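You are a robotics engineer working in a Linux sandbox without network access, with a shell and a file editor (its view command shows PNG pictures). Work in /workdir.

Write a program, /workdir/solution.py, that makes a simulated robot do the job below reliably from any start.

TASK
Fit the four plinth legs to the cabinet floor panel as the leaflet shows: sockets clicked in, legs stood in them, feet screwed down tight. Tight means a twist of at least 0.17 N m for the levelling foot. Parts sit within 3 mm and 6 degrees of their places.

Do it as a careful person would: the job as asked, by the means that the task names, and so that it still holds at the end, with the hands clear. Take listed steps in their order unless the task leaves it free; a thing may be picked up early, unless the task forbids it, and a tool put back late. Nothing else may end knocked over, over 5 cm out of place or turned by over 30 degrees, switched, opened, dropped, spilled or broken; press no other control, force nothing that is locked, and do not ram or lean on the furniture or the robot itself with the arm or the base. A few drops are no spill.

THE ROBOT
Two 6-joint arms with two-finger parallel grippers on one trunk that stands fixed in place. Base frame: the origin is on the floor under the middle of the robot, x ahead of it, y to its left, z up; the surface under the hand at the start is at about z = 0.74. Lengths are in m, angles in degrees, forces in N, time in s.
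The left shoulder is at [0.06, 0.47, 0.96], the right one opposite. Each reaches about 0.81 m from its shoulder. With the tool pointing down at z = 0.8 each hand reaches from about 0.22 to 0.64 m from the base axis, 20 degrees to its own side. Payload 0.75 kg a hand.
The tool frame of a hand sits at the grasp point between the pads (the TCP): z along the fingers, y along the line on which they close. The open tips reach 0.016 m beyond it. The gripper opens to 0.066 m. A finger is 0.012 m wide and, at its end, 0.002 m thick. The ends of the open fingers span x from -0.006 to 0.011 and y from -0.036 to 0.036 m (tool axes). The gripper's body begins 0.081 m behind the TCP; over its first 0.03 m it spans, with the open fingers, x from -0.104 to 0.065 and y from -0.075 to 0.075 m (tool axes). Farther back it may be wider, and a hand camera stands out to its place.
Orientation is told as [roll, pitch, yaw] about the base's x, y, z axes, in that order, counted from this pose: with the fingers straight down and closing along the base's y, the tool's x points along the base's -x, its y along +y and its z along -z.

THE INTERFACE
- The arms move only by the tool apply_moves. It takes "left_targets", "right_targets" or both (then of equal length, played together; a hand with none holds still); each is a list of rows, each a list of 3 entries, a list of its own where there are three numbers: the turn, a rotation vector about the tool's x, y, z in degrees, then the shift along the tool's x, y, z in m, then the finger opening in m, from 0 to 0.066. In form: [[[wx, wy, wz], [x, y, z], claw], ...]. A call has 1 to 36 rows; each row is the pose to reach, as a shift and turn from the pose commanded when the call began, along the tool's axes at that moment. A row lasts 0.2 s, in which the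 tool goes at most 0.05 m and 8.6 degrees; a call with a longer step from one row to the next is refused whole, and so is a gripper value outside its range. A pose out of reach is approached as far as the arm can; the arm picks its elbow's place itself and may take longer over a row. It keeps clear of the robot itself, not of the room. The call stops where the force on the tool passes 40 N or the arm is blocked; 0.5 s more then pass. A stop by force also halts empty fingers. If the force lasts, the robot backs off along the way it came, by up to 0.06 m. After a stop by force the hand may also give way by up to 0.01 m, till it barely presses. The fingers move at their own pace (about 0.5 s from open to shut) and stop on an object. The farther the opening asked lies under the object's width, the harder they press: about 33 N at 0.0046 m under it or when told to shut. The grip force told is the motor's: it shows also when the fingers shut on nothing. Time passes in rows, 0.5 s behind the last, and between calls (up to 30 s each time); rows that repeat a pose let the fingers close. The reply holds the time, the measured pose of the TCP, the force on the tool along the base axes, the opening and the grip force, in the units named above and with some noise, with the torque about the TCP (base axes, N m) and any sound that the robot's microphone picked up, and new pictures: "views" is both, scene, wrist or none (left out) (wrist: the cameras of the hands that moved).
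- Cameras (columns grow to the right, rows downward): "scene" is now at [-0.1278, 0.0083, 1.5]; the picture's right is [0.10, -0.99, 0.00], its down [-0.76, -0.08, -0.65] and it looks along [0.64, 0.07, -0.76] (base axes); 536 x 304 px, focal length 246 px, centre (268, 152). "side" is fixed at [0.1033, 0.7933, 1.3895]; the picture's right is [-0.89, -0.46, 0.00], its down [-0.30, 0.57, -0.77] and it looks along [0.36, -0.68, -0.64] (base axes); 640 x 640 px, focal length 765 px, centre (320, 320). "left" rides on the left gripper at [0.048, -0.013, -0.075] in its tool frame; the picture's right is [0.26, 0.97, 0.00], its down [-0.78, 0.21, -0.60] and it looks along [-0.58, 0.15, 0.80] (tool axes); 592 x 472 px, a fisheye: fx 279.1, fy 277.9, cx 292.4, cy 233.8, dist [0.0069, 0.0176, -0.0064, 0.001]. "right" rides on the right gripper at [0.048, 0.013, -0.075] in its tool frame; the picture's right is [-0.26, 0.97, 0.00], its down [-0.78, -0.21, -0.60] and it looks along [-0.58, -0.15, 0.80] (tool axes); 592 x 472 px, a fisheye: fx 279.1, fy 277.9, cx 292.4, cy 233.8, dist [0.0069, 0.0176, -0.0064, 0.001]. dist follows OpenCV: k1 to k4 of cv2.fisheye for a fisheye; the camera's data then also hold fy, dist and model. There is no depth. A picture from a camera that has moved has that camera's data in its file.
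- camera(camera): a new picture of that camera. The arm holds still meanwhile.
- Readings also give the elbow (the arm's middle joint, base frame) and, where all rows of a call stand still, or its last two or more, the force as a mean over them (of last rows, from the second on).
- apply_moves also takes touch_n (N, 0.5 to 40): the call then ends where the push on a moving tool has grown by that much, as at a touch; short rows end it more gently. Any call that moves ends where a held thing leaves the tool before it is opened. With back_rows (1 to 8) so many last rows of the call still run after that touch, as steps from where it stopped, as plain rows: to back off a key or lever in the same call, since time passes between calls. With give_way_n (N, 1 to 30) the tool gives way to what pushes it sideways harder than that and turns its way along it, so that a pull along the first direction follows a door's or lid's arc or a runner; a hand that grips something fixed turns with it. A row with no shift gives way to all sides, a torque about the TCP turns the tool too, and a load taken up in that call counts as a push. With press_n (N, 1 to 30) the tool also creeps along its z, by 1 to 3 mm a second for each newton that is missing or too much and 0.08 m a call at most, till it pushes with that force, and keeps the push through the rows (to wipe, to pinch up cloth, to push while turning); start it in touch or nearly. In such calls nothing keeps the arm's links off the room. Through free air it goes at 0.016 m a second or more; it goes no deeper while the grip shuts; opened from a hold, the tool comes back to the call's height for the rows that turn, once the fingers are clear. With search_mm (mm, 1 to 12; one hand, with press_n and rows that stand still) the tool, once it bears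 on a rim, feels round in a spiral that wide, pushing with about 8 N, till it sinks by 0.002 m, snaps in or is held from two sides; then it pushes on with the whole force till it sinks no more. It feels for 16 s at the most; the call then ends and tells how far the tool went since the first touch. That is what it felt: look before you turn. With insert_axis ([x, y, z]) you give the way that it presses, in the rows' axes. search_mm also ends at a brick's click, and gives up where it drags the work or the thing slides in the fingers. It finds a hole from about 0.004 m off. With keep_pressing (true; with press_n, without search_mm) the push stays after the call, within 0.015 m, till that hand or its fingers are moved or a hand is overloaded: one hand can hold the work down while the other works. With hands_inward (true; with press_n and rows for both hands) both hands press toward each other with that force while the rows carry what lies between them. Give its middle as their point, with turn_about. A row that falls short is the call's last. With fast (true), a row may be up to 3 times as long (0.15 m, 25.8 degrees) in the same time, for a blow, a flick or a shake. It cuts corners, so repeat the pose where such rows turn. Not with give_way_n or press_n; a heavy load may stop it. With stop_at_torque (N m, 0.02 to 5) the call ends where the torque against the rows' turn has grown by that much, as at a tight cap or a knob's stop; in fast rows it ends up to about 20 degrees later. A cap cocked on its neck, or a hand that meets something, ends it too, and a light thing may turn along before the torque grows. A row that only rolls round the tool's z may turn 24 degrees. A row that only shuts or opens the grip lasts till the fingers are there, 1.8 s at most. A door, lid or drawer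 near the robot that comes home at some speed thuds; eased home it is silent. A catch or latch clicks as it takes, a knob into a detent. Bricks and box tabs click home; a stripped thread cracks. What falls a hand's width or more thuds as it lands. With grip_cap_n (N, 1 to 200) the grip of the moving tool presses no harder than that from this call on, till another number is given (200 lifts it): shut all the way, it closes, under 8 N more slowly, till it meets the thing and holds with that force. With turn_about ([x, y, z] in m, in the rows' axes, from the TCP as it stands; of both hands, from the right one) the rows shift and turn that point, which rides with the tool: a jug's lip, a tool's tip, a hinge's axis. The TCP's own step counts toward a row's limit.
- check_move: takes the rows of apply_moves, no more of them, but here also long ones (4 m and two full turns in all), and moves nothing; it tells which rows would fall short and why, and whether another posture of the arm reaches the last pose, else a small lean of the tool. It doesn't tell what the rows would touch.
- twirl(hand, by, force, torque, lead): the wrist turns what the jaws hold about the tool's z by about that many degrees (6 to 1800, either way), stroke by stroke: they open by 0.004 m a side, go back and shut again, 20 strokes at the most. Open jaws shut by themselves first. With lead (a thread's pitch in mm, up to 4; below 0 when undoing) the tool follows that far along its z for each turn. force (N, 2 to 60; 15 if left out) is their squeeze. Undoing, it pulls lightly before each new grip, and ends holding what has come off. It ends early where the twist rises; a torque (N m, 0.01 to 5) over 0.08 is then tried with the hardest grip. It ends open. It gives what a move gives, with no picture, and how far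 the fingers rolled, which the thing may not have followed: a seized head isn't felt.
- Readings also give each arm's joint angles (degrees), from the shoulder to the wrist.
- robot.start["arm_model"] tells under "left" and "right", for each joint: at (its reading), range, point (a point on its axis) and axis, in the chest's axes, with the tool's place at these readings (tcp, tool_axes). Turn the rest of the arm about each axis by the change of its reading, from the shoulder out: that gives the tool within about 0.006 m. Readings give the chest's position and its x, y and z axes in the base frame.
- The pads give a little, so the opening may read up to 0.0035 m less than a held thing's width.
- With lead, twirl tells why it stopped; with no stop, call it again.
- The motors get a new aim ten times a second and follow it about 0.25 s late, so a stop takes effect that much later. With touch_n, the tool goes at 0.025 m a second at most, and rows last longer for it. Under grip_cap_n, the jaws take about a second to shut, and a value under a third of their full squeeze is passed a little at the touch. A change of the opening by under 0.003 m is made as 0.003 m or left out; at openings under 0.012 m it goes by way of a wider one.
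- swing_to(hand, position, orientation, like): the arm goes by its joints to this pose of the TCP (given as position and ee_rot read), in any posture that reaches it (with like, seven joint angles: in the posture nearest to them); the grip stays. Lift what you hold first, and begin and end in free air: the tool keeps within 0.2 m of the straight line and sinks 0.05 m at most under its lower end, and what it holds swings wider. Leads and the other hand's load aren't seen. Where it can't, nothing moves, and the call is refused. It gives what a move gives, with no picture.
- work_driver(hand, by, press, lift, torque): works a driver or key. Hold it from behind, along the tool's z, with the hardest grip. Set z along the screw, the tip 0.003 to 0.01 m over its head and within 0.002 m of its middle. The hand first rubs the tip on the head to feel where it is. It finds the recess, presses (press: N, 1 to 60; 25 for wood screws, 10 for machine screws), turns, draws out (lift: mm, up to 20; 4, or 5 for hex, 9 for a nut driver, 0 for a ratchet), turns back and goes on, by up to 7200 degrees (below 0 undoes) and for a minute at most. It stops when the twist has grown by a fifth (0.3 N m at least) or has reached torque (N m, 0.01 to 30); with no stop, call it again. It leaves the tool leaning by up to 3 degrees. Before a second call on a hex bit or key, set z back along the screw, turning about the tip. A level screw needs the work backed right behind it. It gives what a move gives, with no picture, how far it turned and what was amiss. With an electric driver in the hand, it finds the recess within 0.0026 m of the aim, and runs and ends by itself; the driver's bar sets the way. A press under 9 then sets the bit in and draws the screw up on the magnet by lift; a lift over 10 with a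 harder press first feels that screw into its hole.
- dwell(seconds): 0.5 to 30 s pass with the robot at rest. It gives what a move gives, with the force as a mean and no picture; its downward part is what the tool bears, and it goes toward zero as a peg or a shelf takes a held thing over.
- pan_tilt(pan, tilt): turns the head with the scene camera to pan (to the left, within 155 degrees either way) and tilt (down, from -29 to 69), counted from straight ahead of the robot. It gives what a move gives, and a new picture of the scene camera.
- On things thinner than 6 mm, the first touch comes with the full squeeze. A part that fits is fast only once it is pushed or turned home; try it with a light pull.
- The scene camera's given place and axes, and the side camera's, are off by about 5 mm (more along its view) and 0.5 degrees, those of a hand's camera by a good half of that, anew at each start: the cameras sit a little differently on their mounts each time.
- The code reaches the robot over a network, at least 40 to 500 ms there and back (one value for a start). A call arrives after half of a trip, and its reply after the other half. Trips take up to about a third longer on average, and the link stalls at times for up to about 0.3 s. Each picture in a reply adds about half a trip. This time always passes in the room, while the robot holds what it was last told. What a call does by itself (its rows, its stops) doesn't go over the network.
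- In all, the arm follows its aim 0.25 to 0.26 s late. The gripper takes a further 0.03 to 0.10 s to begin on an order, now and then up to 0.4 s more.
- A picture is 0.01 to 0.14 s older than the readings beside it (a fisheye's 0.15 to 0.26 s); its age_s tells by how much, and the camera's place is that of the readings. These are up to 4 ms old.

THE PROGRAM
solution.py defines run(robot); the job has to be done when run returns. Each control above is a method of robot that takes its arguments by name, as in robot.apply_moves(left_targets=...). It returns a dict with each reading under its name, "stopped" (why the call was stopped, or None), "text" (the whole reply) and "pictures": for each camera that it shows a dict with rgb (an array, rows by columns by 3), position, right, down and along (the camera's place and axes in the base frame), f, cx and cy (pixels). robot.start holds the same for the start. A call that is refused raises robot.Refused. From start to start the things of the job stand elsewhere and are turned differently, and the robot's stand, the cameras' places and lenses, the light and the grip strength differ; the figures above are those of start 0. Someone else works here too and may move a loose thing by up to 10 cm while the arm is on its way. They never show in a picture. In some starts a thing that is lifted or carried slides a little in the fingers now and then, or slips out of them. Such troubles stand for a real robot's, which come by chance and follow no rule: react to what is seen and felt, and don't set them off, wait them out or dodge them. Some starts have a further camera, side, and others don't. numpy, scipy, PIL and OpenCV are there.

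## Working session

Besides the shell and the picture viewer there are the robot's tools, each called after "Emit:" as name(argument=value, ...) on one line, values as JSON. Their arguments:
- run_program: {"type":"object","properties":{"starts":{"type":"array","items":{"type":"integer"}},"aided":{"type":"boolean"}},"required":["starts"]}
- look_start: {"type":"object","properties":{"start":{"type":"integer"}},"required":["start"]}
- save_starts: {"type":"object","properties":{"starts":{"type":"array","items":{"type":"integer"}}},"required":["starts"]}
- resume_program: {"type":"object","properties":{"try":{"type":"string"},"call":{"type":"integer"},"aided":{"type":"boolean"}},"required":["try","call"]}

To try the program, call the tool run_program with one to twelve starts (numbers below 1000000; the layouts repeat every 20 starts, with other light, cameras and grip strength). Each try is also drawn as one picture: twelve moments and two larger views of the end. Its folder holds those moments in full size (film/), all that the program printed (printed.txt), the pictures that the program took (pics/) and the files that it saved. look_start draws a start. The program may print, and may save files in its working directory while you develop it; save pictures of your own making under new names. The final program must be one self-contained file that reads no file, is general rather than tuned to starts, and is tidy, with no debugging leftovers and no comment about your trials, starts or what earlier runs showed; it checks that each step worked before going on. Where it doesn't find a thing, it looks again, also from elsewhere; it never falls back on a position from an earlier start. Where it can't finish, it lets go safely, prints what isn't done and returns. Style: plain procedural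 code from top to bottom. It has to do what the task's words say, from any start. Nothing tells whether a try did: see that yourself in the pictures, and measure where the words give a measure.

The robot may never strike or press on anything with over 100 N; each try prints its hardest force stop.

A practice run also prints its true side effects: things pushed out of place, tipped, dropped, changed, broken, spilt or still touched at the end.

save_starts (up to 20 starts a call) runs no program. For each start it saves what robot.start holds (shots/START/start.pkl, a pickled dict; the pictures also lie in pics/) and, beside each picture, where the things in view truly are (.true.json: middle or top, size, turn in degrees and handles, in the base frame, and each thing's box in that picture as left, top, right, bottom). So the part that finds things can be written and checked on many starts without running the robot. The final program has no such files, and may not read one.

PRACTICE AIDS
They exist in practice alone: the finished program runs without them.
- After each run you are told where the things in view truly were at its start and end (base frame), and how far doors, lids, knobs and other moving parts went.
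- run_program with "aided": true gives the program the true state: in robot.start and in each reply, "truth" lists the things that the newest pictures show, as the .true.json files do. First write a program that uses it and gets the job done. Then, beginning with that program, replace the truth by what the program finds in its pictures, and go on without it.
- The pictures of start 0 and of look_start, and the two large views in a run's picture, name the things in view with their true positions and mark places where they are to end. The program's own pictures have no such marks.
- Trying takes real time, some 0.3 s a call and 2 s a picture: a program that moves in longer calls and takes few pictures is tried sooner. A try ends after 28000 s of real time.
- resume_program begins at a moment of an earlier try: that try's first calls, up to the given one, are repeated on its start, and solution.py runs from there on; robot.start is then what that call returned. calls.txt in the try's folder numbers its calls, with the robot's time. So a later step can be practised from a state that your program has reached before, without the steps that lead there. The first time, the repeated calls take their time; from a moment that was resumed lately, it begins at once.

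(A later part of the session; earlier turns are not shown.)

```bash
cd /workdir; cat dev/c_arm.py
```

```text
# ---------------------------------------------------------------- moving an arm

class Stuck(Exception):
    """The job cannot go on."""


class Dropped(Stuck):
    """The held part has left the fingers."""


def make_arm(robot, hand):
    """What is known of an arm. Offsets, trim and mount correct its readings and are found from pictures."""
    start, model = robot.start, robot.start["arm_model"][hand]
    chest = pose(start["chest position"])
    return {"robot": robot, "hand": hand, "model": model, "chest": chest, "shoulder": carry(chest, model["point"][1]),
            "reading": start, "opening": OPEN, "held": None, "offsets": np.zeros(7), "trim": np.zeros(3),
            "mount": inv(read_pose(start, hand)) @ stated_pose(start["pictures"][hand])}


def read_pose(reading, hand):
    result = pose(reading[hand + "_position"])
    result[:3, :3] = Rotation.from_euler("xyz", reading[hand + "_ee_rot"], degrees=True).as_matrix() @ DOWN[:3, :3]
    return result


def offset_pose(arm, reading, offsets):
    """Where the tool is at a reading if each joint stands off by its offset."""
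    model, hand = arm["model"], arm["hand"]
    true_chain = read_chain = arm["chest"]
    for point, axis, at, angle, offset in zip(model["point"], np.array(model["axis"]), model["at"],
                                              reading[hand + "_joint angles"], offsets):
        read_chain = read_chain @ turn_about(point, axis * (angle - at))
        true_chain = true_chain @ turn_about(point, axis * (angle - at + offset))
    return true_chain @ inv(read_chain) @ read_pose(reading, hand)


def trimmed(tool, trim):
    """A tool pose, leaned at the wrist about x and y and raised."""
    return pose((0, 0, trim[2])) @ turn_about(carry(tool, WRIST), (trim[0], trim[1], 0)) @ tool


def tool_pose(arm):
    return trimmed(offset_pose(arm, arm["reading"], arm["offsets"]), arm["trim"])


def grip_width(arm):
    return arm["reading"][arm["hand"] + "_grip_width"]


def stretch(arm, tool):
    return norm(carry(tool, WRIST) - arm["shoulder"])


def raised(frame, height):
    return pose((0, 0, height)) @ frame


def within_reach(arm, tool):
    """The pose, drawn toward the shoulder at the same height as far as that is needed."""
    inward = (arm["shoulder"] - carry(tool, WRIST)) * (1, 1, 0)
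    while stretch(arm, tool) > LONGEST_REACH:
        tool = pose(0.003 * inward / norm(inward)) @ tool
    return tool


def rows_to(arm, target, pace=0.035, count=1):
    tool = tool_pose(arm)
    turn = turn_of(inv(tool) @ target)
    shift = read_pose(arm["reading"], arm["hand"])[:3, :3].T @ (target[:3, 3] - tool[:3, 3])
    count = min(32, max(count, math.ceil(norm(shift) / pace), math.ceil(norm(turn) / 7.5)))
    return [[(turn * k / count).tolist(), (shift * k / count).tolist(), arm["opening"]] for k in range(1, count + 1)]


def still_rows(arm, count):
    return [[[0, 0, 0], [0, 0, 0], arm["opening"]]] * count


def play(arm, rows, views="none", **options):
    arm["reading"] = arm["robot"].apply_moves(**{arm["hand"] + "_targets": rows}, views=views, **options)
    trace_move(arm, rows, options)  # DEV
    if arm["held"] and grip_width(arm) < 0.015:
        arm["held"] = None
        raise Dropped("a part slipped out of the fingers")
    return arm["reading"]


def move(arm, target, pace=0.035, **options):
    rows = rows_to(arm, target, pace)
    return play(arm, rows + rows[-1:], **options)


def settle(arm, target, slack=0.002, tries=5):
    """Move, and make up for what the soft joints fall short, until the tool is within the slack."""
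    for _ in range(tries):
        miss = inv(tool_pose(arm)) @ target
        if norm(miss[:3, 3]) < slack and norm(turn_of(miss)) < 500 * slack:
            return
        move(arm, target)


def set_opening(arm, opening):
    arm["opening"] = opening
    for _ in range(3):
        if not play(arm, still_rows(arm, 4))["stopped"]:
            return


def travel(arm, target, height):
    """Go to a pose by way of a height of the TCP that clears everything."""
    tool = tool_pose(arm)
    if tool[2, 3] < height - 0.01:
        settle(arm, within_reach(arm, raised(tool, height + 0.005 - tool[2, 3])), 0.015, 2)
    move(arm, within_reach(arm, raised(target, max(0.0, height - target[2, 3]))))
    settle(arm, target, 0.005, 3)


def tool_at(place, height, yaw=0.0, tilt=0.0):
    """The tool over a place, its fingers leaning away from the robot by the tilt."""
    return place @ flat(0, 0, height, yaw) @ pose(turn=(0, 180 - tilt, 0))


def park(arm):
    travel(arm, tool_at(flat(0.27, SIDE[arm["hand"]] * 0.5, 0), 1.02), 1.0)


# ---------------------------------------------------------------- seeing with a hand's camera

def sight(arm):
    """A picture from the hand at rest, in which the fingers count as blocking the sight."""
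    picture = play(arm, still_rows(arm, 2), views="wrist")["pictures"][arm["hand"]]
    return make_view(picture, placed(finger_hulls(grip_width(arm)), inv(arm["mount"])))


def camera_pose(arm):
    return tool_pose(arm) @ arm["mount"]


def fit_free(view, group, guess, spread, reaches):
    """The pose of a group in the camera's frame, with all six freedoms, and how well it fits."""
    x, count, share = fit_edges(view, lambda eye: group_edges(group, eye), lambda x: guess @ pose(x[:3], x[3:]),
                                spread, reaches)
    return guess @ pose(x[:3], x[3:]), count, share


def fit_standing(arm, view, group, guess, reaches, turn=2):
    """The place of a group that stands level, the arm's trim that goes with it, and how well they fit."""
    tool = offset_pose(arm, arm["reading"], arm["offsets"])

    def place(x):
        return inv(trimmed(tool, arm["trim"] + x[3:]) @ arm["mount"]) @ guess @ flat(x[0], x[1], 0, x[2])

    x, count, share = fit_edges(view, lambda eye: group_edges(group, eye), place, (0.008, 0.008, turn, 0.6, 0.6, 0.002), reaches)
    return guess @ flat(x[0], x[1], 0, x[2]), arm["trim"] + x[3:], count, share


def fit_mount(arm, view):
    """Find how the camera sits on the hand from the outline of the open fingers."""
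    stated = arm["mount"]

    def mount(x):
        return pose(x[:3]) @ stated @ pose(turn=x[3:])

    x, _, share = fit_edges(view, lambda eye: finger_edges(grip_width(arm)), lambda x: inv(mount(x)),
                            [0.003] * 3 + [0.3] * 3, (24, 16, 8, 4, 2), [])
    if share > 0.7:
        arm["mount"] = mount(x)
    say(arm, "mount", x[:3] * 1e3, x[3:], share)  # DEV
    return share > 0.7


def solve_offsets(arm, looks, panel):
    """The joint offsets and the panel's place that explain the looks, each a reading and the panel as seen."""
    def misfit(x):
        place = panel @ flat(x[7] / 100, x[8] / 100, 0, x[9])
        errors = [x / (*OFFSET_SPREAD, 10, 10, 20)]
        for reading, seen in looks:
            error = inv(offset_pose(arm, reading, x[:7])) @ place @ inv(seen) @ inv(arm["mount"])
            errors += [error[:3, 3] / 0.0015, turn_of(error) / 0.4]
        return np.concatenate(errors)

    solved = least_squares(misfit, np.zeros(10))
    x = solved.x
    return x[:7], panel @ flat(x[7] / 100, x[8] / 100, 0, x[9]), float(np.abs(solved.fun[10:]).max())
```

```bash
cd /workdir; cat dev/d_task.py
```

```text
# ---------------------------------------------------------------- finding the panel and the racks

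def corner_place(corner, kind):
    return flat(corner[0] * CORNER[0], corner[1] * CORNER[1], SEAT_Z[kind])


def rack_place(kind, column):
    return flat(RACK_ROWS[kind][0], column * RACK_COLUMN, RACK_ROWS[kind][1])


def group_of(arm, name):
    """What shows of the panel or of the arm's rack, as a list of (kind, pose)."""
    if name == "panel":
        return [("panel", np.eye(4))] + [(kind, corner_place(corner, kind)) for kind, corner in arm["fitted"]]
    return [(kind, rack_place(kind, column)) for kind, column in arm["stock"]]


def survey(arm, name):
    """Find the panel or the arm's rack roughly with the head camera, turning the head if need be."""
    side = SIDE[arm["hand"]] * (name == "rack")
    guess = flat(0.5, side * 0.38, PANEL_Z if name == "panel" else RACK_Z)
    for pan, tilt in ((0, 50), (25 * (side or 1), 45), (-15 * (side or 1), 55)):
        picture = arm["robot"].pan_tilt(pan=pan, tilt=tilt)["pictures"]["scene"]
        place, score, _ = search(make_view(picture), stated_pose(picture), group_of(arm, name), guess, (0.25, 0.3), 45, 0.004)
        say(arm, "survey", name, place, score)  # DEV
        if score > 0.3:
            arm[name] = place
            return
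    raise Stuck(f"the {name} is not to be seen")


def calibrate(arm):
    """Find the arm's joint offsets by looking at the panel from several poses."""
    side, looks, group = SIDE[arm["hand"]], [], group_of(arm, "panel")
    poses = ((-0.09, 0.13, 0.19, 0, 0), (-0.08, 0.15, 0.14, -40, 0), (-0.06, 0.13, 0.13, -10, 20),
             (-0.08, 0.13, 0.09, 0, 0), (-0.09, 0.13, 0.13, 30, 0))
    for attempt in range(4):
        survey(arm, "panel")
        looks = []
        for x, y, height, yaw, tilt in poses:
            target = tool_at(arm["panel"] @ flat(x - 0.015 * attempt, side * y, 0), height, side * yaw, tilt)
            travel(arm, within_reach(arm, target), 0.0 if looks else CLEAR_Z)
            view = sight(arm)
            if not looks and not fit_mount(arm, view):
                break
            camera, guess = camera_pose(arm), arm["panel"]
            if not looks:
                guess = search(view, camera, group, guess, (0.13, 0.13), 15, 0.004)[0]
            seen, _, share = fit_free(view, group, inv(camera) @ guess, [0.015] * 3 + [4] * 3, WIDE)
            say(arm, "cal", share)  # DEV
            if share < 0.85:
                break
            looks.append((arm["reading"], seen))
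            offsets, panel, worst = solve_offsets(arm, looks, arm["panel"])
            say(arm, "cal", offsets, panel, worst)  # DEV
            if worst > 2.5:
                break
            arm["offsets"], arm["panel"] = offsets, panel
        else:
            return
        park(arm)
    raise Stuck("the hand's camera does not make out the panel")


def find(arm, name, view, wide=False):
    """Update the place of the panel or of the rack from a view; tells whether it was found."""
    group, guess = group_of(arm, name), arm[name]
    if wide:
        guess, score, seen = search(view, camera_pose(arm), group, guess, (0.13, 0.13), 25)
        say(arm, " search", name, guess, score, seen)  # DEV
    fits = []
    for reaches in (FINE, WIDE):
        fits.append(fit_standing(arm, view, group, guess, reaches))
        if fits[-1][3] > 0.9:
            break
    place, trim, count, share = max(fits, key=lambda fit: fit[3])
    found = share > (0.75 if name == "panel" else 0.5)
    say(arm, " find", name, place, count, share, len(fits), "trim", trim * (1, 1, 1e3), "" if found else "FAILED")  # DEV
    if found:
        arm[name], arm["trim"] = place, trim
    return found


def overlook(arm, name, spot):
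    """Find the panel or the rack from above a spot on it; failing that, from other poses and with the head camera."""
    side = SIDE[arm["hand"]]
    for attempt, (x, y, yaw) in enumerate(((0, 0, 0), (-0.06, 0.06, -15), (-0.03, -0.05, 10), (0, 0, 0), (-0.06, 0.04, 0))):
        if attempt == 3:
            park(arm)
            survey(arm, name)
        above = flat(*carry(arm[name], spot)[:2] + (x, side * y), 0)
        travel(arm, within_reach(arm, tool_at(above, 0.99, side * yaw, 15 * bool(arm["held"]))), CLEAR_Z)
        view = look(arm)
        if name == "panel" and find(arm, name, view) or find(arm, name, view, wide=True):
            return
    raise Stuck(f"the {name} is not to be found")


def fit_part(view, kind, guess, spread, spins=(0,), shape=None):
    """The pose of one part in the camera's frame, free to shift and to turn about the place of the grip."""
    middle = pose((0, 0, GRIP_Z[kind]))
    fits = [fit_free(view, [(shape or kind, inv(middle))], guess @ flat(0, 0, 0, spin) @ middle, spread, FINE)
            for spin in spins]
    seen, count, share = max(fits, key=lambda fit: fit[2])
    return seen @ inv(middle), count, share


def look(arm):
    """A view from the hand. It also shows how a held part sits in the fingers, which then blocks the sight too."""
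    view = sight(arm)
    if not arm["held"]:
        return view
    kind, grip = arm["held"]
    shape, spins = ("whole leg", (0, -20, 20)) if kind == "leg" else (kind, (0,))
    spread = (0.002, 0.002, 0.002, 1.5, 1.5, {"socket": 1.0, "leg": 6.0, "foot": 4.0}[kind])
    seen, count, share = fit_part(view, kind, inv(arm["mount"]) @ grip, spread, spins, shape)
    change = arm["mount"] @ seen @ inv(grip)  # DEV
    say(arm, " held", kind, change[:3, 3] * 1e3, turn_of(change), count, share, round(grip_width(arm) * 1e3, 1), "" if share > 0.6 else "FAILED")  # DEV
    if share < 0.6:
        raise Stuck(f"the {kind} does not sit right in the fingers")
    arm["held"] = kind, arm["mount"] @ seen
    return dict(view, blockers=view["blockers"] + placed(OUTER_HULLS[shape], seen))


# ---------------------------------------------------------------- taking a part

def overreach(arm, tool):
    return max(0.0, stretch(arm, tool) - LONGEST_REACH)


def best_spin(arm, kind, seat, grip):
    """Of the turns of a part that fit its seat alike, the handiest one, after its cost."""
    options = []
    for spin in range(-180, 180, SYMMETRY[kind]):
        tool = raised(seat, ENTRY_Z[kind] - SEAT_Z[kind] + 0.02) @ flat(0, 0, 0, spin) @ grip
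        if abs(yaw_of(tool)) <= 90:
            options.append((abs(yaw_of(tool)) / 5 + 1e4 * overreach(arm, tool), spin))
    return min(options)


def plan_grip(arm, kind, part, seat):
    """The most upright grip that reaches both places, as the tool's pose in the part's frame."""
    options = []
    for tilt in range(20 if kind == "leg" else 0, 55, 5):
        for yaw in GRIP_YAWS[kind]:
            grip = tool_at(np.eye(4), GRIP_Z[kind], yaw, tilt)
            cost = tilt + abs(yaw_of(part @ grip)) / 10 + 1e4 * overreach(arm, raised(part, 0.05) @ grip)
            options.append((cost + best_spin(arm, kind, seat, grip)[0], grip))
    return min(options, key=lambda option: option[0])[1]


def find_in_rack(arm, view, kind, guess):
    """The place of one part, which sits loosely in the rack; None if it does not show there."""
    spins = {"socket": (0, -20, 20), "leg": (0,), "foot": (0, -10, 10)}[kind]
    fits = [fit_standing(arm, view, [(kind, np.eye(4))], guess @ flat(0, 0, 0, spin), FINE, 6) for spin in spins]
    place, trim, count, share = max(fits, key=lambda fit: fit[3])
    say(arm, " part", kind, inv(guess) @ place, count, share, "" if share > 0.7 else "FAILED")  # DEV
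    if share < 0.7:
        return None
    arm["trim"] = trim
    return flat(*place[:3, 3], yaw_of(guess) + wrap(yaw_of(place) - yaw_of(guess), min(60, SYMMETRY[kind])))


def lift(arm, heights):
    """Raise the tool in steps, each of which makes up for the sideways drift of the last."""
    start = tool_pose(arm)
    for height in heights:
        move(arm, within_reach(arm, raised(start, height)))


def grasp(arm, kind, part, grip):
    """Close on a part from just above it; tells whether the fingers hold it."""
    settle(arm, part @ grip @ pose((0, 0, -0.012)), 0.003, 3)
    settle(arm, part @ grip, 0.0015, 4)
    set_opening(arm, 0.0)
    held = inv(tool_pose(arm)) @ part
    say(arm, " grasped", (grip @ held)[:3, 3] * 1e3, turn_of(held @ grip), grip_width(arm) * 1e3)  # DEV
    if abs(grip_width(arm) - GRIP_WIDTH[kind]) > 0.003:
        let_go(arm)
        return False
    held[1, 3] -= carry(held, (0, 0, GRIP_Z[kind]))[1]
    arm["held"] = kind, held
    return True


def let_go(arm):
    arm["held"] = None
    tool = tool_pose(arm)
    set_opening(arm, OPEN)
    for back in (0.012, 0.03, 0.06):
        move(arm, within_reach(arm, tool @ pose((0, 0, -back))))


def take(arm, kind, corner):
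    """Take a part of this kind from the rack, gripped so that it can be fitted at the corner."""
    column = min((column for other, column in arm["stock"] if other == kind), key=lambda c: c * SIDE[arm["hand"]])
    slot, seat = rack_place(kind, column), arm["panel"] @ corner_place(corner, kind)
    for _ in range(4):
        overlook(arm, "rack", (slot[0, 3] / 2 - 0.03, 0, 0))
        part = arm["rack"] @ slot
        for back in (0.07, 0.04):
            grip = plan_grip(arm, kind, part, seat)
            settle(arm, within_reach(arm, part @ grip @ pose((0, 0, -back))), 0.004, 3)
            view = sight(arm)
            if back > 0.05 and find(arm, "rack", view):
                part = arm["rack"] @ slot
            part = find_in_rack(arm, view, kind, part)
            if part is None:
                break
        say(arm, "take", kind, column, corner, turn_of(grip @ DOWN))  # DEV
        if part is not None and grasp(arm, kind, part, grip):
            arm["stock"].remove((kind, column))
            lift(arm, (0.012, 0.026, 0.05))
            return
    raise Stuck(f"no {kind} could be taken from the rack")


# ---------------------------------------------------------------- fitting a part

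def part_pose(arm):
    return tool_pose(arm) @ arm["held"][1]


def seat_pose(arm, corner):
    kind, grip = arm["held"]
    seat = arm["panel"] @ corner_place(corner, kind)
    return seat @ flat(0, 0, 0, best_spin(arm, kind, seat, inv(grip))[1])


def over_seat(arm, seat, gap):
    """The tool's pose with the held part upright over its seat, a gap short of entering."""
    kind, grip = arm["held"]
    return raised(seat, ENTRY_Z[kind] - SEAT_Z[kind] + gap) @ inv(grip)


def gap_left(arm, seat):
    """How far the held part still is from entering its seat; below zero once it is in."""
    kind = arm["held"][0]
    return part_pose(arm)[2, 3] - seat[2, 3] + SEAT_Z[kind] - ENTRY_Z[kind]


def push(arm, force, rows, **options):
    """Push the held part along its own axis."""
    axis = -arm["held"][1][:3, 2]
    return play(arm, still_rows(arm, rows), press_n=force, insert_axis=axis.round(3).tolist(), **options)


def line_up(arm, corner):
    """Bring the held part just over its seat, which is returned; None if the panel is not where it was."""
    kind = arm["held"][0]
    ahead = pose((-0.04 if kind == "socket" else 0.0, 0, 0))
    travel(arm, within_reach(arm, over_seat(arm, seat_pose(arm, corner), 0.035) @ ahead), CARRY_Z[kind])
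    if not find(arm, "panel", look(arm)):
        return None
    settle(arm, over_seat(arm, seat_pose(arm, corner), 0.014), 0.002, 4)
    if not find(arm, "panel", look(arm)):
        return None
    return seat_pose(arm, corner)


def enter(arm, seat):
    """Lower the held part into its seat, feeling for it if need be; tells whether it went in."""
    for gap in (0.014, 0.01, 0.007, 0.005, 0.003, 0.001, -0.001):
        if gap_left(arm, seat) > gap - 0.001:
            move(arm, over_seat(arm, seat, gap))
    say(arm, "  at", inv(seat) @ part_pose(arm))  # DEV
    push(arm, 7, 8)
    say(arm, "  gap", gap_left(arm, seat) * 1e3, inv(seat) @ part_pose(arm))  # DEV
    if gap_left(arm, seat) > -0.007:
        push(arm, 10, 10, search_mm=4)
        say(arm, "  gap", gap_left(arm, seat) * 1e3, inv(seat) @ part_pose(arm))  # DEV
    return gap_left(arm, seat) < -0.007


def insert(arm, corner):
    for _ in range(5):
        seat = line_up(arm, corner)
        if seat is None:
            overlook(arm, "panel", (-0.08, corner[1] * 0.12, 0))
        elif enter(arm, seat):
            return
        else:
            push(arm, 1, 6)
            lift(arm, (0.01, 0.03))
    raise Stuck(f"the {arm['held'][0]} does not go in")


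def press_home(arm):
    """Press a socket till it clicks or a leg till it stands, and ease off again."""
    clicked = False
    for force in (20, 26, 30) if arm["held"][0] == "socket" else (10,):
        clicked = "heard" in push(arm, force, 10)
        if clicked:
            break
    push(arm, 1, 10)
    return clicked


def screw_down(arm, foot):
    """Turn a foot down stroke by stroke, with the open hand centred on it anew each time; tells whether it is tight."""
    tight = 0
    for _ in range(24):
        settle(arm, tool_at(flat(*foot[:3, 3]), 0.034, 45 + wrap(yaw_of(foot), 30)), 0.003, 3)
        view, camera = sight(arm), camera_pose(arm)
        seen, _, share = fit_part(view, "foot", inv(camera) @ flat(*foot[:3, 3], yaw_of(foot)),
                                  (0.003, 0.003, 0.003, 0.5, 0.5, 6), (0, 10, 20))
        if share < 0.6:
            return False
        foot = camera @ seen
        settle(arm, tool_at(flat(*foot[:3, 3]), 0.034, 45 + wrap(yaw_of(foot), 30)), 0.001, 3)
        reply = arm["reading"] = arm["robot"].twirl(hand=arm["hand"], by=140, lead=3, torque=FOOT_TORQUE)
        say(arm, "  twirl", foot, share, (inv(flat(*foot[:3, 3])) @ tool_pose(arm))[:3, 3] * 1e3, extra_text(reply))  # DEV
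        tight = tight + 1 if "torque asked" in reply["text"] else 0
        if tight == 2:
            return True
    return False


def seated(arm, kind, corner):
    """Look whether a part stands upright at its place on the panel."""
    view = sight(arm)
    if not find(arm, "panel", view):
        return False
    seat, camera = arm["panel"] @ corner_place(corner, kind), camera_pose(arm)
    seen, count, share = fit_part(view, kind, inv(camera) @ seat, (0.002, 0.002, 0.003, 1, 1, 6), (0, 10, 20) if kind == "foot" else (0,))
    error = inv(seat) @ camera @ seen
    say(arm, " seated", kind, error, count, share)  # DEV
    say_truth(kind if kind != "leg" else "plinth", seat)  # DEV
    return share > 0.6 and abs(error[2, 3]) < 0.003 and lean_of(error) < 4


def fit(arm, kind, corner):
    take(arm, kind, corner)
    insert(arm, corner)
    if kind == "foot":
        push(arm, 1, 6)
        foot, arm["held"] = part_pose(arm), None
        set_opening(arm, OPEN)
        done = screw_down(arm, foot)
    else:
        done = press_home(arm) or kind == "leg"
    let_go(arm)
    arm["fitted"].append((kind, corner))
    if not (seated(arm, kind, corner) and done):
        raise Stuck(f"the {kind} is not home")


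# ---------------------------------------------------------------- moving the panel

def rack_gap(arm, panel):
    """How far the panel keeps from the arm's rack."""
    gaps = []
    for first, first_half, second, second_half in ((panel, PANEL_HALF, arm["rack"], RACK_HALF),
                                                   (arm["rack"], RACK_HALF, panel, PANEL_HALF)):
        corners = carry(inv(first) @ second, np.c_[rectangle(*second_half), np.zeros(4)])[:, :2]
        gaps += [*corners.min(0) - first_half, *-corners.max(0) - first_half]
    return max(gaps)


def screwing_pose(arm, panel):
    return tool_at(panel @ corner_place((1, SIDE[arm["hand"]]), "foot"), GRIP_Z["foot"] + 0.045)


def partway(shift, part):
    return pose(part * shift[:3, 3], part * turn_of(shift))


def plan_pull(arms):
    """The least shift of the panel, in its own frame, that brings its far corners within easy reach."""
    def cost(shift):
        total = norm(shift[:2, 3]) + abs(yaw_of(shift)) * 0.003
        for arm in arms:
            gap = min(rack_gap(arm, arm["panel"] @ partway(shift, part)) for part in (0.5, 1))
            total += 20 * max(0.0, stretch(arm, screwing_pose(arm, arm["panel"] @ shift)) + 0.012 - LONGEST_REACH)
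            total += 20 * max(0.0, 0.015 - gap)
        return total

    return min((flat(x, y, 0, yaw) for x in np.arange(0, -0.25, -0.01) for y in np.arange(-0.06, 0.061, 0.015)
                for yaw in range(-12, 13, 4)), key=cost)


def move_both(arms, targets, pace):
    count = max(len(rows_to(arm, target, pace)) for arm, target in zip(arms, targets))
    rows = {arm["hand"] + "_targets": rows_to(arm, target, pace, count) for arm, target in zip(arms, targets)}
    reading = arms[0]["robot"].apply_moves(views="none", **rows)
    for arm in arms:
        arm["reading"] = reading
        trace_move(arm, rows[arm["hand"] + "_targets"], {})  # DEV


def pull_panel(arms):
    """Draw the panel nearer, with the shut fingers of each hand in a near socket. Returns how far it came."""
    hooks = [tool_at(corner_place((-1, SIDE[arm["hand"]]), "socket"), 0.034) @ pose((-0.003, 0, 0)) for arm in arms]
    for arm, hook in zip(arms, hooks):
        overlook(arm, "panel", hook[:3, 3])
    shift = plan_pull(arms)
    say(None, "pull", shift)  # DEV
    for arm, hook in zip(arms, hooks):
        settle(arm, within_reach(arm, raised(arm["panel"] @ hook, 0.05)), 0.005)
        if not find(arm, "panel", sight(arm)):
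            raise Stuck("panel moved")
        set_opening(arm, 0.0)
        settle(arm, raised(arm["panel"] @ hook, 0.02), 0.002)
        settle(arm, arm["panel"] @ hook, 0.003, 3)
    for part in (*np.linspace(0, 1, 3 + int(norm(shift[:3, 3]) / 0.015))[1:], 1.0):
        move_both(arms, [arm["panel"] @ partway(shift, part) @ hook for arm, hook in zip(arms, hooks)], 0.006)
    ends = [pose((0.004, 0, 0)) @ tool_pose(arm) for arm in arms]
    for height in (0.004, 0.01, 0.02, 0.07):
        move_both(arms, [raised(end, height) for end in ends], 0.02)
    for arm in arms:
        arm["panel"] = arm["panel"] @ shift
        set_opening(arm, OPEN)
        if not seated(arm, "socket", (-1, SIDE[arm["hand"]])):
            raise Stuck("a socket came loose")
        say(arm, " stretch", stretch(arm, screwing_pose(arm, arm["panel"])) * 1e3, "gap", rack_gap(arm, arm["panel"]) * 1e3)  # DEV
        park(arm)
    return shift


def push_panel_back(arm, shift):
    """Undo the pull, with the open fingers against the middle of the panel's near edge."""
    overlook(arm, "panel", (-0.1, 0.05, 0))
    home = arm["panel"] @ inv(shift)
    for _ in range(3):
        way = inv(arm["panel"]) @ home
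        say(arm, "push back", way)  # DEV
        if way[0, 3] < 0.012:
            break
        pusher = tool_at(flat(-PANEL_HALF[0], 0, 0), 0.005, 0, 20) @ pose((0.005, 0, 0))
        start = arm["panel"] @ flat(-0.018, 0, 0) @ pusher
        travel(arm, raised(start, 0.04), CLEAR_Z)
        settle(arm, start, 0.002)
        for part in (*np.linspace(0, 1, 3 + int(way[0, 3] / 0.015))[1:], 1.0):
            move(arm, arm["panel"] @ partway(way, part) @ pusher, 0.006)
        arm["panel"] = home
        move(arm, home @ flat(-0.03, 0, 0.01) @ pusher)
        overlook(arm, "panel", (-0.1, 0.05, 0))


# ---------------------------------------------------------------- the job

def run(robot):
    robot = Recorder(robot)  # DEV
    fitted = []
    arms = [dict(make_arm(robot, hand), fitted=fitted, stock=[(kind, column) for kind in RACK_ROWS for column in (-1, 1)])
            for hand in HANDS]
    try:
        for arm in arms:
            park(arm)
        for arm in arms:
            survey(arm, "rack")
            calibrate(arm)
            park(arm)
        for kind, row in (("socket", -1), ("socket", 1), ("leg", 1), ("leg", -1), ("foot", 1), ("foot", -1)):
            if (kind, row) == ("socket", 1):
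                shift = pull_panel(arms)
            for arm in arms:
                fit(arm, kind, (row, SIDE[arm["hand"]]))
                park(arm)
        push_panel_back(arms[0], shift)
        park(arms[0])
        print("Done: four legs are fitted.")
    except (Stuck, robot.Refused) as trouble:
        print("Not done:", trouble, MARK["calls"], len(fitted))
        for arm in arms:  # DEV
            arm["held"] = None  # DEV
            sight(arm)  # DEV
    finally:  # DEV
        dump_log()  # DEV
```

```bash
cd /workdir; cat dev/z_dev.py dev/ev.py dev/replay.py dev/mont.py; ls runs/012_start13 runs/012_start13/film; sed -n 655,672p runs/012_start13/calls.txt | cut -c1-260
```

```text
# DEV-only helpers
import pickle as _pickle
np.set_printoptions(precision=2, suppress=True, linewidth=200)
LOG, FITS, MARK = [], [], {"calls": 0}
VERBOSE = True


class Recorder:
    def __init__(self, robot):
        self._robot, self.start, self.Refused = robot, robot.start, robot.Refused
        LOG.append(("start", {}, self._strip(robot.start)))

    def _strip(self, r):
        r = dict(r)
        if r.get("pictures"):
            r["pictures"] = {c: {k: v for k, v in p.items() if k != "rgb"} for c, p in r["pictures"].items()}
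        return r

    def __getattr__(self, name):
        def call(**kw):
            r = getattr(self._robot, name)(**kw)
            MARK["calls"] += 1
            MARK["last"] = r
            if r.get("truth"):
                MARK["truth"] = r["truth"]
            LOG.append((name, kw, self._strip(r)))
            return r
        return call


def dump_log():
    if not MARK.get("replay"):
        _pickle.dump(LOG, open("log.pkl", "wb"))


def trace_fit(view, rows, targets, weight, err, frame):
    if MARK.get("replay"):
        FITS.append((MARK["calls"], view, rows, targets, weight, err, frame))


def _fmt(v):
    if isinstance(v, (float, np.floating)):
        return f"{v:.2f}"
    if isinstance(v, np.ndarray):
        if v.shape == (4, 4):
            return f"<{v[0,3]*1e3:.1f} {v[1,3]*1e3:.1f} {v[2,3]*1e3:.1f} yaw {yaw_of(v):.1f} lean {lean_of(v):.1f}>"
        return "[" + " ".join(f"{x:.1f}" for x in v) + "]"
    return str(v)


def say(arm, *what):
    print(f"{MARK['calls']:4d} {arm['hand'][0].upper() if arm else '-'}", *[_fmt(w) for w in what])


def trace_move(arm, rows, options):
    r, h = arm["reading"], arm["hand"]
    if r["stopped"] or options or MARK.get("moves"):
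        t = tool_pose(arm)
        say(arm, "   move", len(rows), np.array(rows[-1][1]) * 1e3, list(options.values()) or "", "->", t[:3, 3] * 1e3, turn_of(t @ DOWN), "F", np.array(r[h + "_force"]), "g", round(grip_width(arm) * 1e3, 1), extra_text(r))


def extra_text(r):
    return " | ".join(l.split("; the commanded")[0] for l in r["text"].split("\n") if l and not l.startswith(("left", "right", "chest", "head", "time", "stops so far")))[:260]


def say_truth(name, near):
    for t in MARK.get("truth", []):
        if name in t["name"] and norm(np.array(t["centre"][:2]) - near[:2, 3]) < 0.06:
            say(None, "   truth", t["name"], t["centre"], t["yaw"], t["tilt"], t["foot_top_z"])


_lines = []
_print = print


def print(*a):
    _lines.append(" ".join(str(x) for x in a).replace(" lean 0.0>", ">").replace(" 758.0", "").replace(" 768.0", ""))
    if MARK.get("replay"):
        _print(_lines[-1])
    else:
        open("trace.txt", "a").write(_lines[-1] + "\n")
        if not _lines[-1][:4].strip().isdigit():
            _print(_lines[-1])
"""python3 dev/ev.py RUNPREFIX : events per run"""
import sys, glob, pickle, re, numpy as np
for d in sorted(glob.glob(f'/workdir/runs/{sys.argv[1]}_start*'), key=lambda s: int(s.split('start')[1])):
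    T = open(d + '/trace.txt').read().split('\n')
    print('==', d.split('/')[-1], [l for l in T if l and not l[:4].strip().isdigit()])
    L = pickle.load(open(d + '/log.pkl', 'rb')); last = {}
    for i, (n, k, r) in enumerate(L):
        for x in r.get('truth') or []:
            if 'rack' in x['name'] or 'panel' in x['name']:
                key = x['name'][-5:] + ('' if 'panel' in x['name'] else 'L' if x['centre'][1] > 0 else 'R')
                if key in last:
                    dd = (np.array(x['centre'][:2]) - last[key][1]['centre'][:2]) * 1e3
                    if np.hypot(*dd) > 7: print(f'     moved {key} {last[key][0]}-{i} t={r.get("time")} {dd.round()} {x["yaw"] - last[key][1]["yaw"]}')
                last[key] = (i, x)
        if r.get('heard') and r['heard'] != 'snap': print('     heard', i, r['heard'])
    for l in T:
        m = re.search(r'held \w+ \[(.*?)\] \[(.*?)\]', l)
        big = m and (max(abs(float(v)) for v in m[1].split()) > 2.5 or max(abs(float(v)) for v in m[2].split()[:2]) > 2.5)
        if 'FAILED' in l or big or ('stopped in' in l and 'it sank' not in l) or ('went since' in l and 'it sank' not in l): print(l[:220])
"""python3 dev/replay.py RUN [--now] [CALL[,CALL..] ...] : replays a run's log through its (or the present) program and draws the fits at those calls."""
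import sys, pickle, types, cv2, numpy as np
sys.path.insert(0, '/workdir/dev')
from mont import mont
class Done(BaseException): pass
def replay(run, now=False, upto=None, quiet=False, moves=False):
    L = pickle.load(open(f'/workdir/runs/{run}/log.pkl', 'rb'))
    import os
    numbers = sorted({int(f.split('_')[0]) for f in os.listdir(f'/workdir/runs/{run}/pics') if f.endswith('.png')})
    index = dict(zip([i for i, l in enumerate(L) if l[2].get('pictures')], numbers))
    def full(i):
        r = dict(L[i][2])
        if r.get('pictures'):
            r['pictures'] = {c: dict(p, rgb=cv2.imread(f'/workdir/runs/{run}/pics/{index[i]:03d}_{c}.png')[..., ::-1]) for c, p in r['pictures'].items()}
        return r
    class Robot:
        class Refused(Exception): pass
        def __init__(s): s.start = full(0); s.i = 0
        def __getattr__(s, name):
            def call(**kw):
                s.i += 1
                if s.i >= len(L) or (upto and s.i > upto): raise Done()
                if L[s.i][0] != name or L[s.i][1].get('views') != kw.get('views'): print('DIVERGED at', s.i, name, L[s.i][0]); raise Done()
                return full(s.i)
            return call
    m = types.ModuleType('sol')
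    exec(compile(open('/workdir/solution.py' if now else f'/workdir/runs/{run}/solution.py').read(), 'sol', 'exec'), m.__dict__)
    m.MARK['replay'] = True; m.MARK['moves'] = moves
    if quiet: m.say = lambda *a: None
    try: m.run(Robot())
    except Done: pass
    return m, L
def draw(m, fits, zoom=2, gamma=0.6):
    view = fits[0][1]
    im = (255 * (view['rgb'][..., ::-1] / 255.) ** gamma).astype(np.uint8)
    im = cv2.resize(im, None, fx=zoom, fy=zoom, interpolation=cv2.INTER_CUBIC)
    for _, view, rows, targets, weight, err, frame in fits:
        for q, w, e in zip(m.pixels(view, m.carry(frame, rows[:, :3])), weight, err):
            cv2.circle(im, tuple(int(v) for v in ((q + 0.5) * zoom - 0.5) * 16), 8 * zoom, (255, 0, 0) if w == 0 else (0, 255, 0) if abs(e) < 1 else (0, 0, 255), -1, cv2.LINE_AA, 4)
    return im
if __name__ == '__main__':
    args = [a for a in sys.argv[2:] if not a.startswith('--')]
    calls = [int(a) for a in args]
    m, L = replay(sys.argv[1], '--now' in sys.argv, max(calls) if calls else None, quiet='--say' not in sys.argv and bool(calls), moves='--moves' in sys.argv)
    ims = []
    for c in calls:
        fits = [f for f in m.FITS if f[0] == c]
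        if '--last' in sys.argv: fits = fits[-1:]
        if '--crop' in sys.argv: ims.append(draw(m, fits, 3)[240:1080, 450:1350])
        else: ims.append(draw(m, fits, 2))
    if ims: mont(ims, 1 if len(ims) == 1 else 2 if len(ims) <= 4 else 3, '/workdir/tmp/m.png', 1.0 if len(ims) == 1 else 0.62 if len(ims) <= 4 else 0.5, calls)
import sys, cv2, numpy as np
def mont(ims, cols, out, scale=1.0, labels=None):
    ims=[cv2.resize(i,None,fx=scale,fy=scale,interpolation=cv2.INTER_CUBIC if scale>1 else cv2.INTER_AREA) for i in ims]
    H=max(i.shape[0] for i in ims); W=max(i.shape[1] for i in ims)
    rows=(len(ims)+cols-1)//cols
    M=np.zeros((rows*H,cols*W,3),np.uint8)
    for k,i in enumerate(ims):
        if i.ndim==2: i=cv2.cvtColor(i,cv2.COLOR_GRAY2BGR)
        i=i.copy()
        if labels: cv2.putText(i,str(labels[k]),(4,16),0,0.5,(0,255,255),1)
        M[k//cols*H:k//cols*H+i.shape[0],k%cols*W:k%cols*W+i.shape[1]]=i
    cv2.imwrite(out,M)
if __name__=='__main__':
    cols=int(sys.argv[1]); sc=float(sys.argv[2])
    mont([cv2.imread(f) for f in sys.argv[3:]],cols,'tmp/m.png',sc,[f.split('/')[-1][:-4] for f in sys.argv[3:]])
runs/012_start13:
calls.txt
film
film.png
log.pkl
pics
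printed.txt
solution.py
trace.txt

runs/012_start13/film:
00_0s.png
01_37s.png
02_70s.png
03_117s.png
04_186s.png
05_256s.png
06_398s.png
07_518s.png
08_639s.png
09_793s.png
10_933s.png
11_1119s.png
655 1093.1 s apply_moves
656 1094.1 s apply_moves
657 1095.3 s apply_moves
658 1096.3 s apply_moves
659 1097.3 s apply_moves
660 1098.4 s apply_moves
661 1099.4 s apply_moves
662 1100.4 s apply_moves
663 1101.4 s apply_moves
664 1103.6 s apply_moves
665 1105.3 s apply_moves
666 1106.9 s apply_moves
667 1108.5 s apply_moves
668 1109.5 s apply_moves
669 1110.5 s apply_moves
670 1112.0 s apply_moves
671 1113.0 s apply_moves
672 1114.0 s apply_moves
```

```bash
cd /workdir; tail -60 runs/012_start13/trace.txt | cut -c1-260
```

```text
 463 L    move 8 [0.0 0.0 0.0] [7, [-0.01, -0.0, 1.0]] -> [508.8 173.7 894.7] [-0.1 -0.0 10.4] F [-0.4 -1.0 8.3] g 49.90 
 463 L   gap -11.83 <0.7 0.5 10.2 yaw 0.0 lean 0.6>
 464 L    move 6 [0.0 0.0 0.0] [1, [-0.01, -0.0, 1.0]] -> [507.8 174.0 895.1] [-0.1 0.3 10.4] F [-1.0 0.4 -1.3] g 49.90 
 471 L   twirl <511.0 173.7 856.3 yaw -4.0> 1.00 [1.8 1.5 29.9] fingers rolled: 140.0 | strokes: 2
 476 L   twirl <511.3 173.0 855.2 yaw 7.5 lean 0.1> 1.00 [1.6 -0.8 35.8] fingers rolled: 140.0 | strokes: 2
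 483 L   twirl <511.4 173.1 854.0 yaw 19.0> 0.99 [1.0 -0.9 35.0] fingers rolled: 140.0 | strokes: 2
 487 L   twirl <511.4 173.1 852.8 yaw 30.6 lean 0.1> 1.00 [1.6 -0.2 34.7] fingers rolled: 140.0 | strokes: 2
 492 L   twirl <511.5 173.4 851.6 yaw 42.1 lean 0.1> 1.00 [1.0 0.5 32.2] fingers rolled: 140.0 | strokes: 2
 497 L   twirl <511.5 173.1 850.6 yaw 53.1> 0.99 [1.6 -0.9 31.5] fingers rolled: 140.0 | strokes: 2
 503 L   twirl <511.5 173.2 849.3 yaw 64.9> 1.00 [0.8 1.1 33.1] fingers rolled: 140.0 | strokes: 2
 510 L   twirl <511.2 173.1 848.4 yaw 75.5 lean 0.2> 0.97 [-0.8 1.9 29.7] fingers rolled: 140.0 | strokes: 2
 516 L   twirl <511.5 173.3 847.4 yaw 83.0 lean 0.1> 1.00 [-1.9 -2.7 30.8] fingers rolled: 5.0 | strokes: 2 | stopped: the twist at the wrist rose to the torque asked for
 523 L   twirl <511.5 172.8 847.1 yaw 86.0 lean 0.1> 0.97 [-0.0 3.0 30.0] fingers rolled: 5.0 | strokes: 2 | stopped: the twist at the wrist rose to the torque asked for
 528 L  find panel <418.7 25.0 yaw -3.7> 218 0.99 1 trim [0.1 -0.2 0.2] 
 528 L  seated foot <0.1 0.0 -0.1 yaw 30.3 lean 0.1> 64 0.91
 528 -    truth levelling foot [0.509, 0.18, 0.865] -92.00 0 [0.846, 0.883]
 534 R  search rack <505.6 -307.7 yaw 12.4> 0.90 1.00
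 534 R  find rack <505.7 -308.6 yaw 12.2> 140 1.00 1 trim [0.2 0.2 1.0] 
 536 R  find rack <507.0 -309.4 yaw 12.2> 121 1.00 1 trim [0.1 0.2 0.4] 
 536 R  part foot <-0.0 0.0 0.0 yaw 0.2> 70 1.00 
 539 R  part foot <0.2 -0.4 0.0 yaw -0.2> 70 1.00 
 539 R take foot 1 (1, -1) [-0.0 -0.0 -15.0]
 542 R  grasped [0.9 1.4 2.0] [-0.2 0.0 -0.3] 50.20
 551 R  held foot [0.1 -0.1 0.3] [0.1 -0.2 -0.3] 45 0.90 50.20 
 551 R  find panel <416.7 24.7 yaw -2.5> 105 0.95 1 trim [-0.3 -0.4 0.2] 
 554 R  held foot [0.0 -0.1 -0.0] [-0.2 0.0 0.1] 49 0.98 50.20 
 554 R  find panel <415.4 25.2 yaw -2.5> 93 0.96 1 trim [-0.3 -0.2 0.4] 
 561 R   at <-2.5 -1.0 19.0 yaw -0.1 lean 0.9>
 562 R    move 8 [0.0 0.0 0.0] [7, [-0.003, 0.006, 1.0]] -> [491.9 -132.4 895.1] [-0.5 -0.2 11.9] F [-1.5 -1.1 9.4] g 50.20 
 562 R   gap -12.14 <2.0 -0.3 9.9 yaw -0.1 lean 0.4>
 563 R    move 6 [0.0 0.0 0.0] [1, [-0.003, 0.006, 1.0]] -> [490.6 -132.9 895.3] [-0.7 0.1 11.9] F [-2.1 0.5 0.5] g 50.20 
 568 R   twirl <490.3 -133.2 855.9 yaw 27.4 lean 0.2> 1.00 [2.2 1.2 32.6] fingers rolled: 140.0 | strokes: 2
 576 R   twirl <490.5 -133.1 855.0 yaw 38.2 lean 0.2> 1.00 [-0.4 1.7 39.6] fingers rolled: 140.0 | strokes: 2
 584 R   twirl <490.7 -133.1 853.5 yaw 50.4 lean 0.1> 1.00 [1.3 -0.3 29.8] fingers rolled: 140.0 | strokes: 2
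 591 R   twirl <490.3 -132.9 852.7 yaw 61.4 lean 0.1> 0.97 [-0.1 1.2 36.1] fingers rolled: 140.0 | strokes: 2
 599 R   twirl <490.7 -133.3 851.2 yaw 72.1 lean 0.2> 1.00 [1.1 0.6 33.5] fingers rolled: 140.0 | strokes: 2
 607 R   twirl <490.6 -133.0 850.4 yaw 83.1 lean 0.1> 0.96 [1.8 4.2 42.6] fingers rolled: 140.0 | strokes: 2
 613 R   twirl <490.5 -133.0 849.1 yaw 96.0 lean 0.2> 1.00 [-0.3 0.8 31.8] fingers rolled: 140.0 | strokes: 2
 619 R   twirl <490.8 -133.1 847.5 yaw 106.6 lean 0.2> 1.00 [-1.7 -0.8 29.4] fingers rolled: 99.0 | strokes: 3 | stopped: the twist at the wrist rose to the torque asked for
 626 R   twirl <488.1 -134.6 847.1 yaw 116.8 lean 0.1> 0.97 [-2.3 -0.8 33.0] fingers rolled: 12.0 | strokes: 2 | stopped: the twist at the wrist rose to the torque asked for
 631 R  find panel <414.5 25.4 yaw -3.0> 137 1.00 1 trim [-0.0 -0.1 -0.2] 
 631 R  seated foot <-0.1 0.1 0.2 yaw 0.8 lean 0.2> 66 0.94
 631 -    truth levelling foot [0.492, -0.131, 0.865] -62.00 0 [0.846, 0.883]
 637 L  search rack <488.7 383.3 yaw 9.1> 0.99 1.00
 637 L  find rack <489.4 384.8 yaw 11.1> 70 1.00 1 trim [0.1 -0.3 1.6] 
 640 L  find rack <488.5 384.9 yaw 13.1> 70 1.00 1 trim [0.1 -0.2 0.4] 
 640 L  part foot <-0.3 -0.0 0.0 yaw 0.4> 70 1.00 
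 643 L  part foot <-0.4 -0.1 0.0 yaw 0.3> 70 1.00 
 643 L take foot 1 (-1, 1) [-0.0 -0.0 -15.0]
 646 L  grasped [0.8 0.7 -0.5] [0.1 0.0 0.1] 49.90
 654 L  held foot [0.3 0.1 -0.2] [-0.2 -0.4 0.1] 39 0.78 49.90 
 654 L  find panel <415.4 22.1 yaw -4.2> 198 0.96 1 trim [-0.1 0.0 -0.2] 
 656 L  held foot [0.0 -0.0 0.1] [-0.1 -0.1 0.1] 46 0.92 49.90 
 656 L  find panel <417.7 22.6 yaw -4.2> 202 0.97 1 trim [-0.0 -0.3 -0.5] 
 663 L   at <0.8 0.2 21.3 yaw 0.3 lean 0.3>
 664 L    move 8 [0.0 0.0 0.0] [7, [-0.009, 0.003, 1.0]] -> [347.2 183.8 895.8] [-0.5 0.2 11.2] F [-0.6 -0.2 11.5] g 49.90 
 664 L   gap -13.57 <0.7 0.3 8.4 yaw 0.1 lean 0.4>
 665 L    move 6 [0.0 0.0 0.0] [1, [-0.009, 0.003, 1.0]] -> [346.6 183.9 899.7] [-0.3 0.2 10.8] F [0.1 -0.6 -1.0] g 38.70 heard: thud, thud, thud | stopped in row 6 (left hand): the held thing left the tool
 674 L  find panel <429.0 26.0 yaw -9.1> 126 0.65 2 trim [-0.0 -0.1 -0.1] FAILED
Not done: the foot is not home 674 11
```

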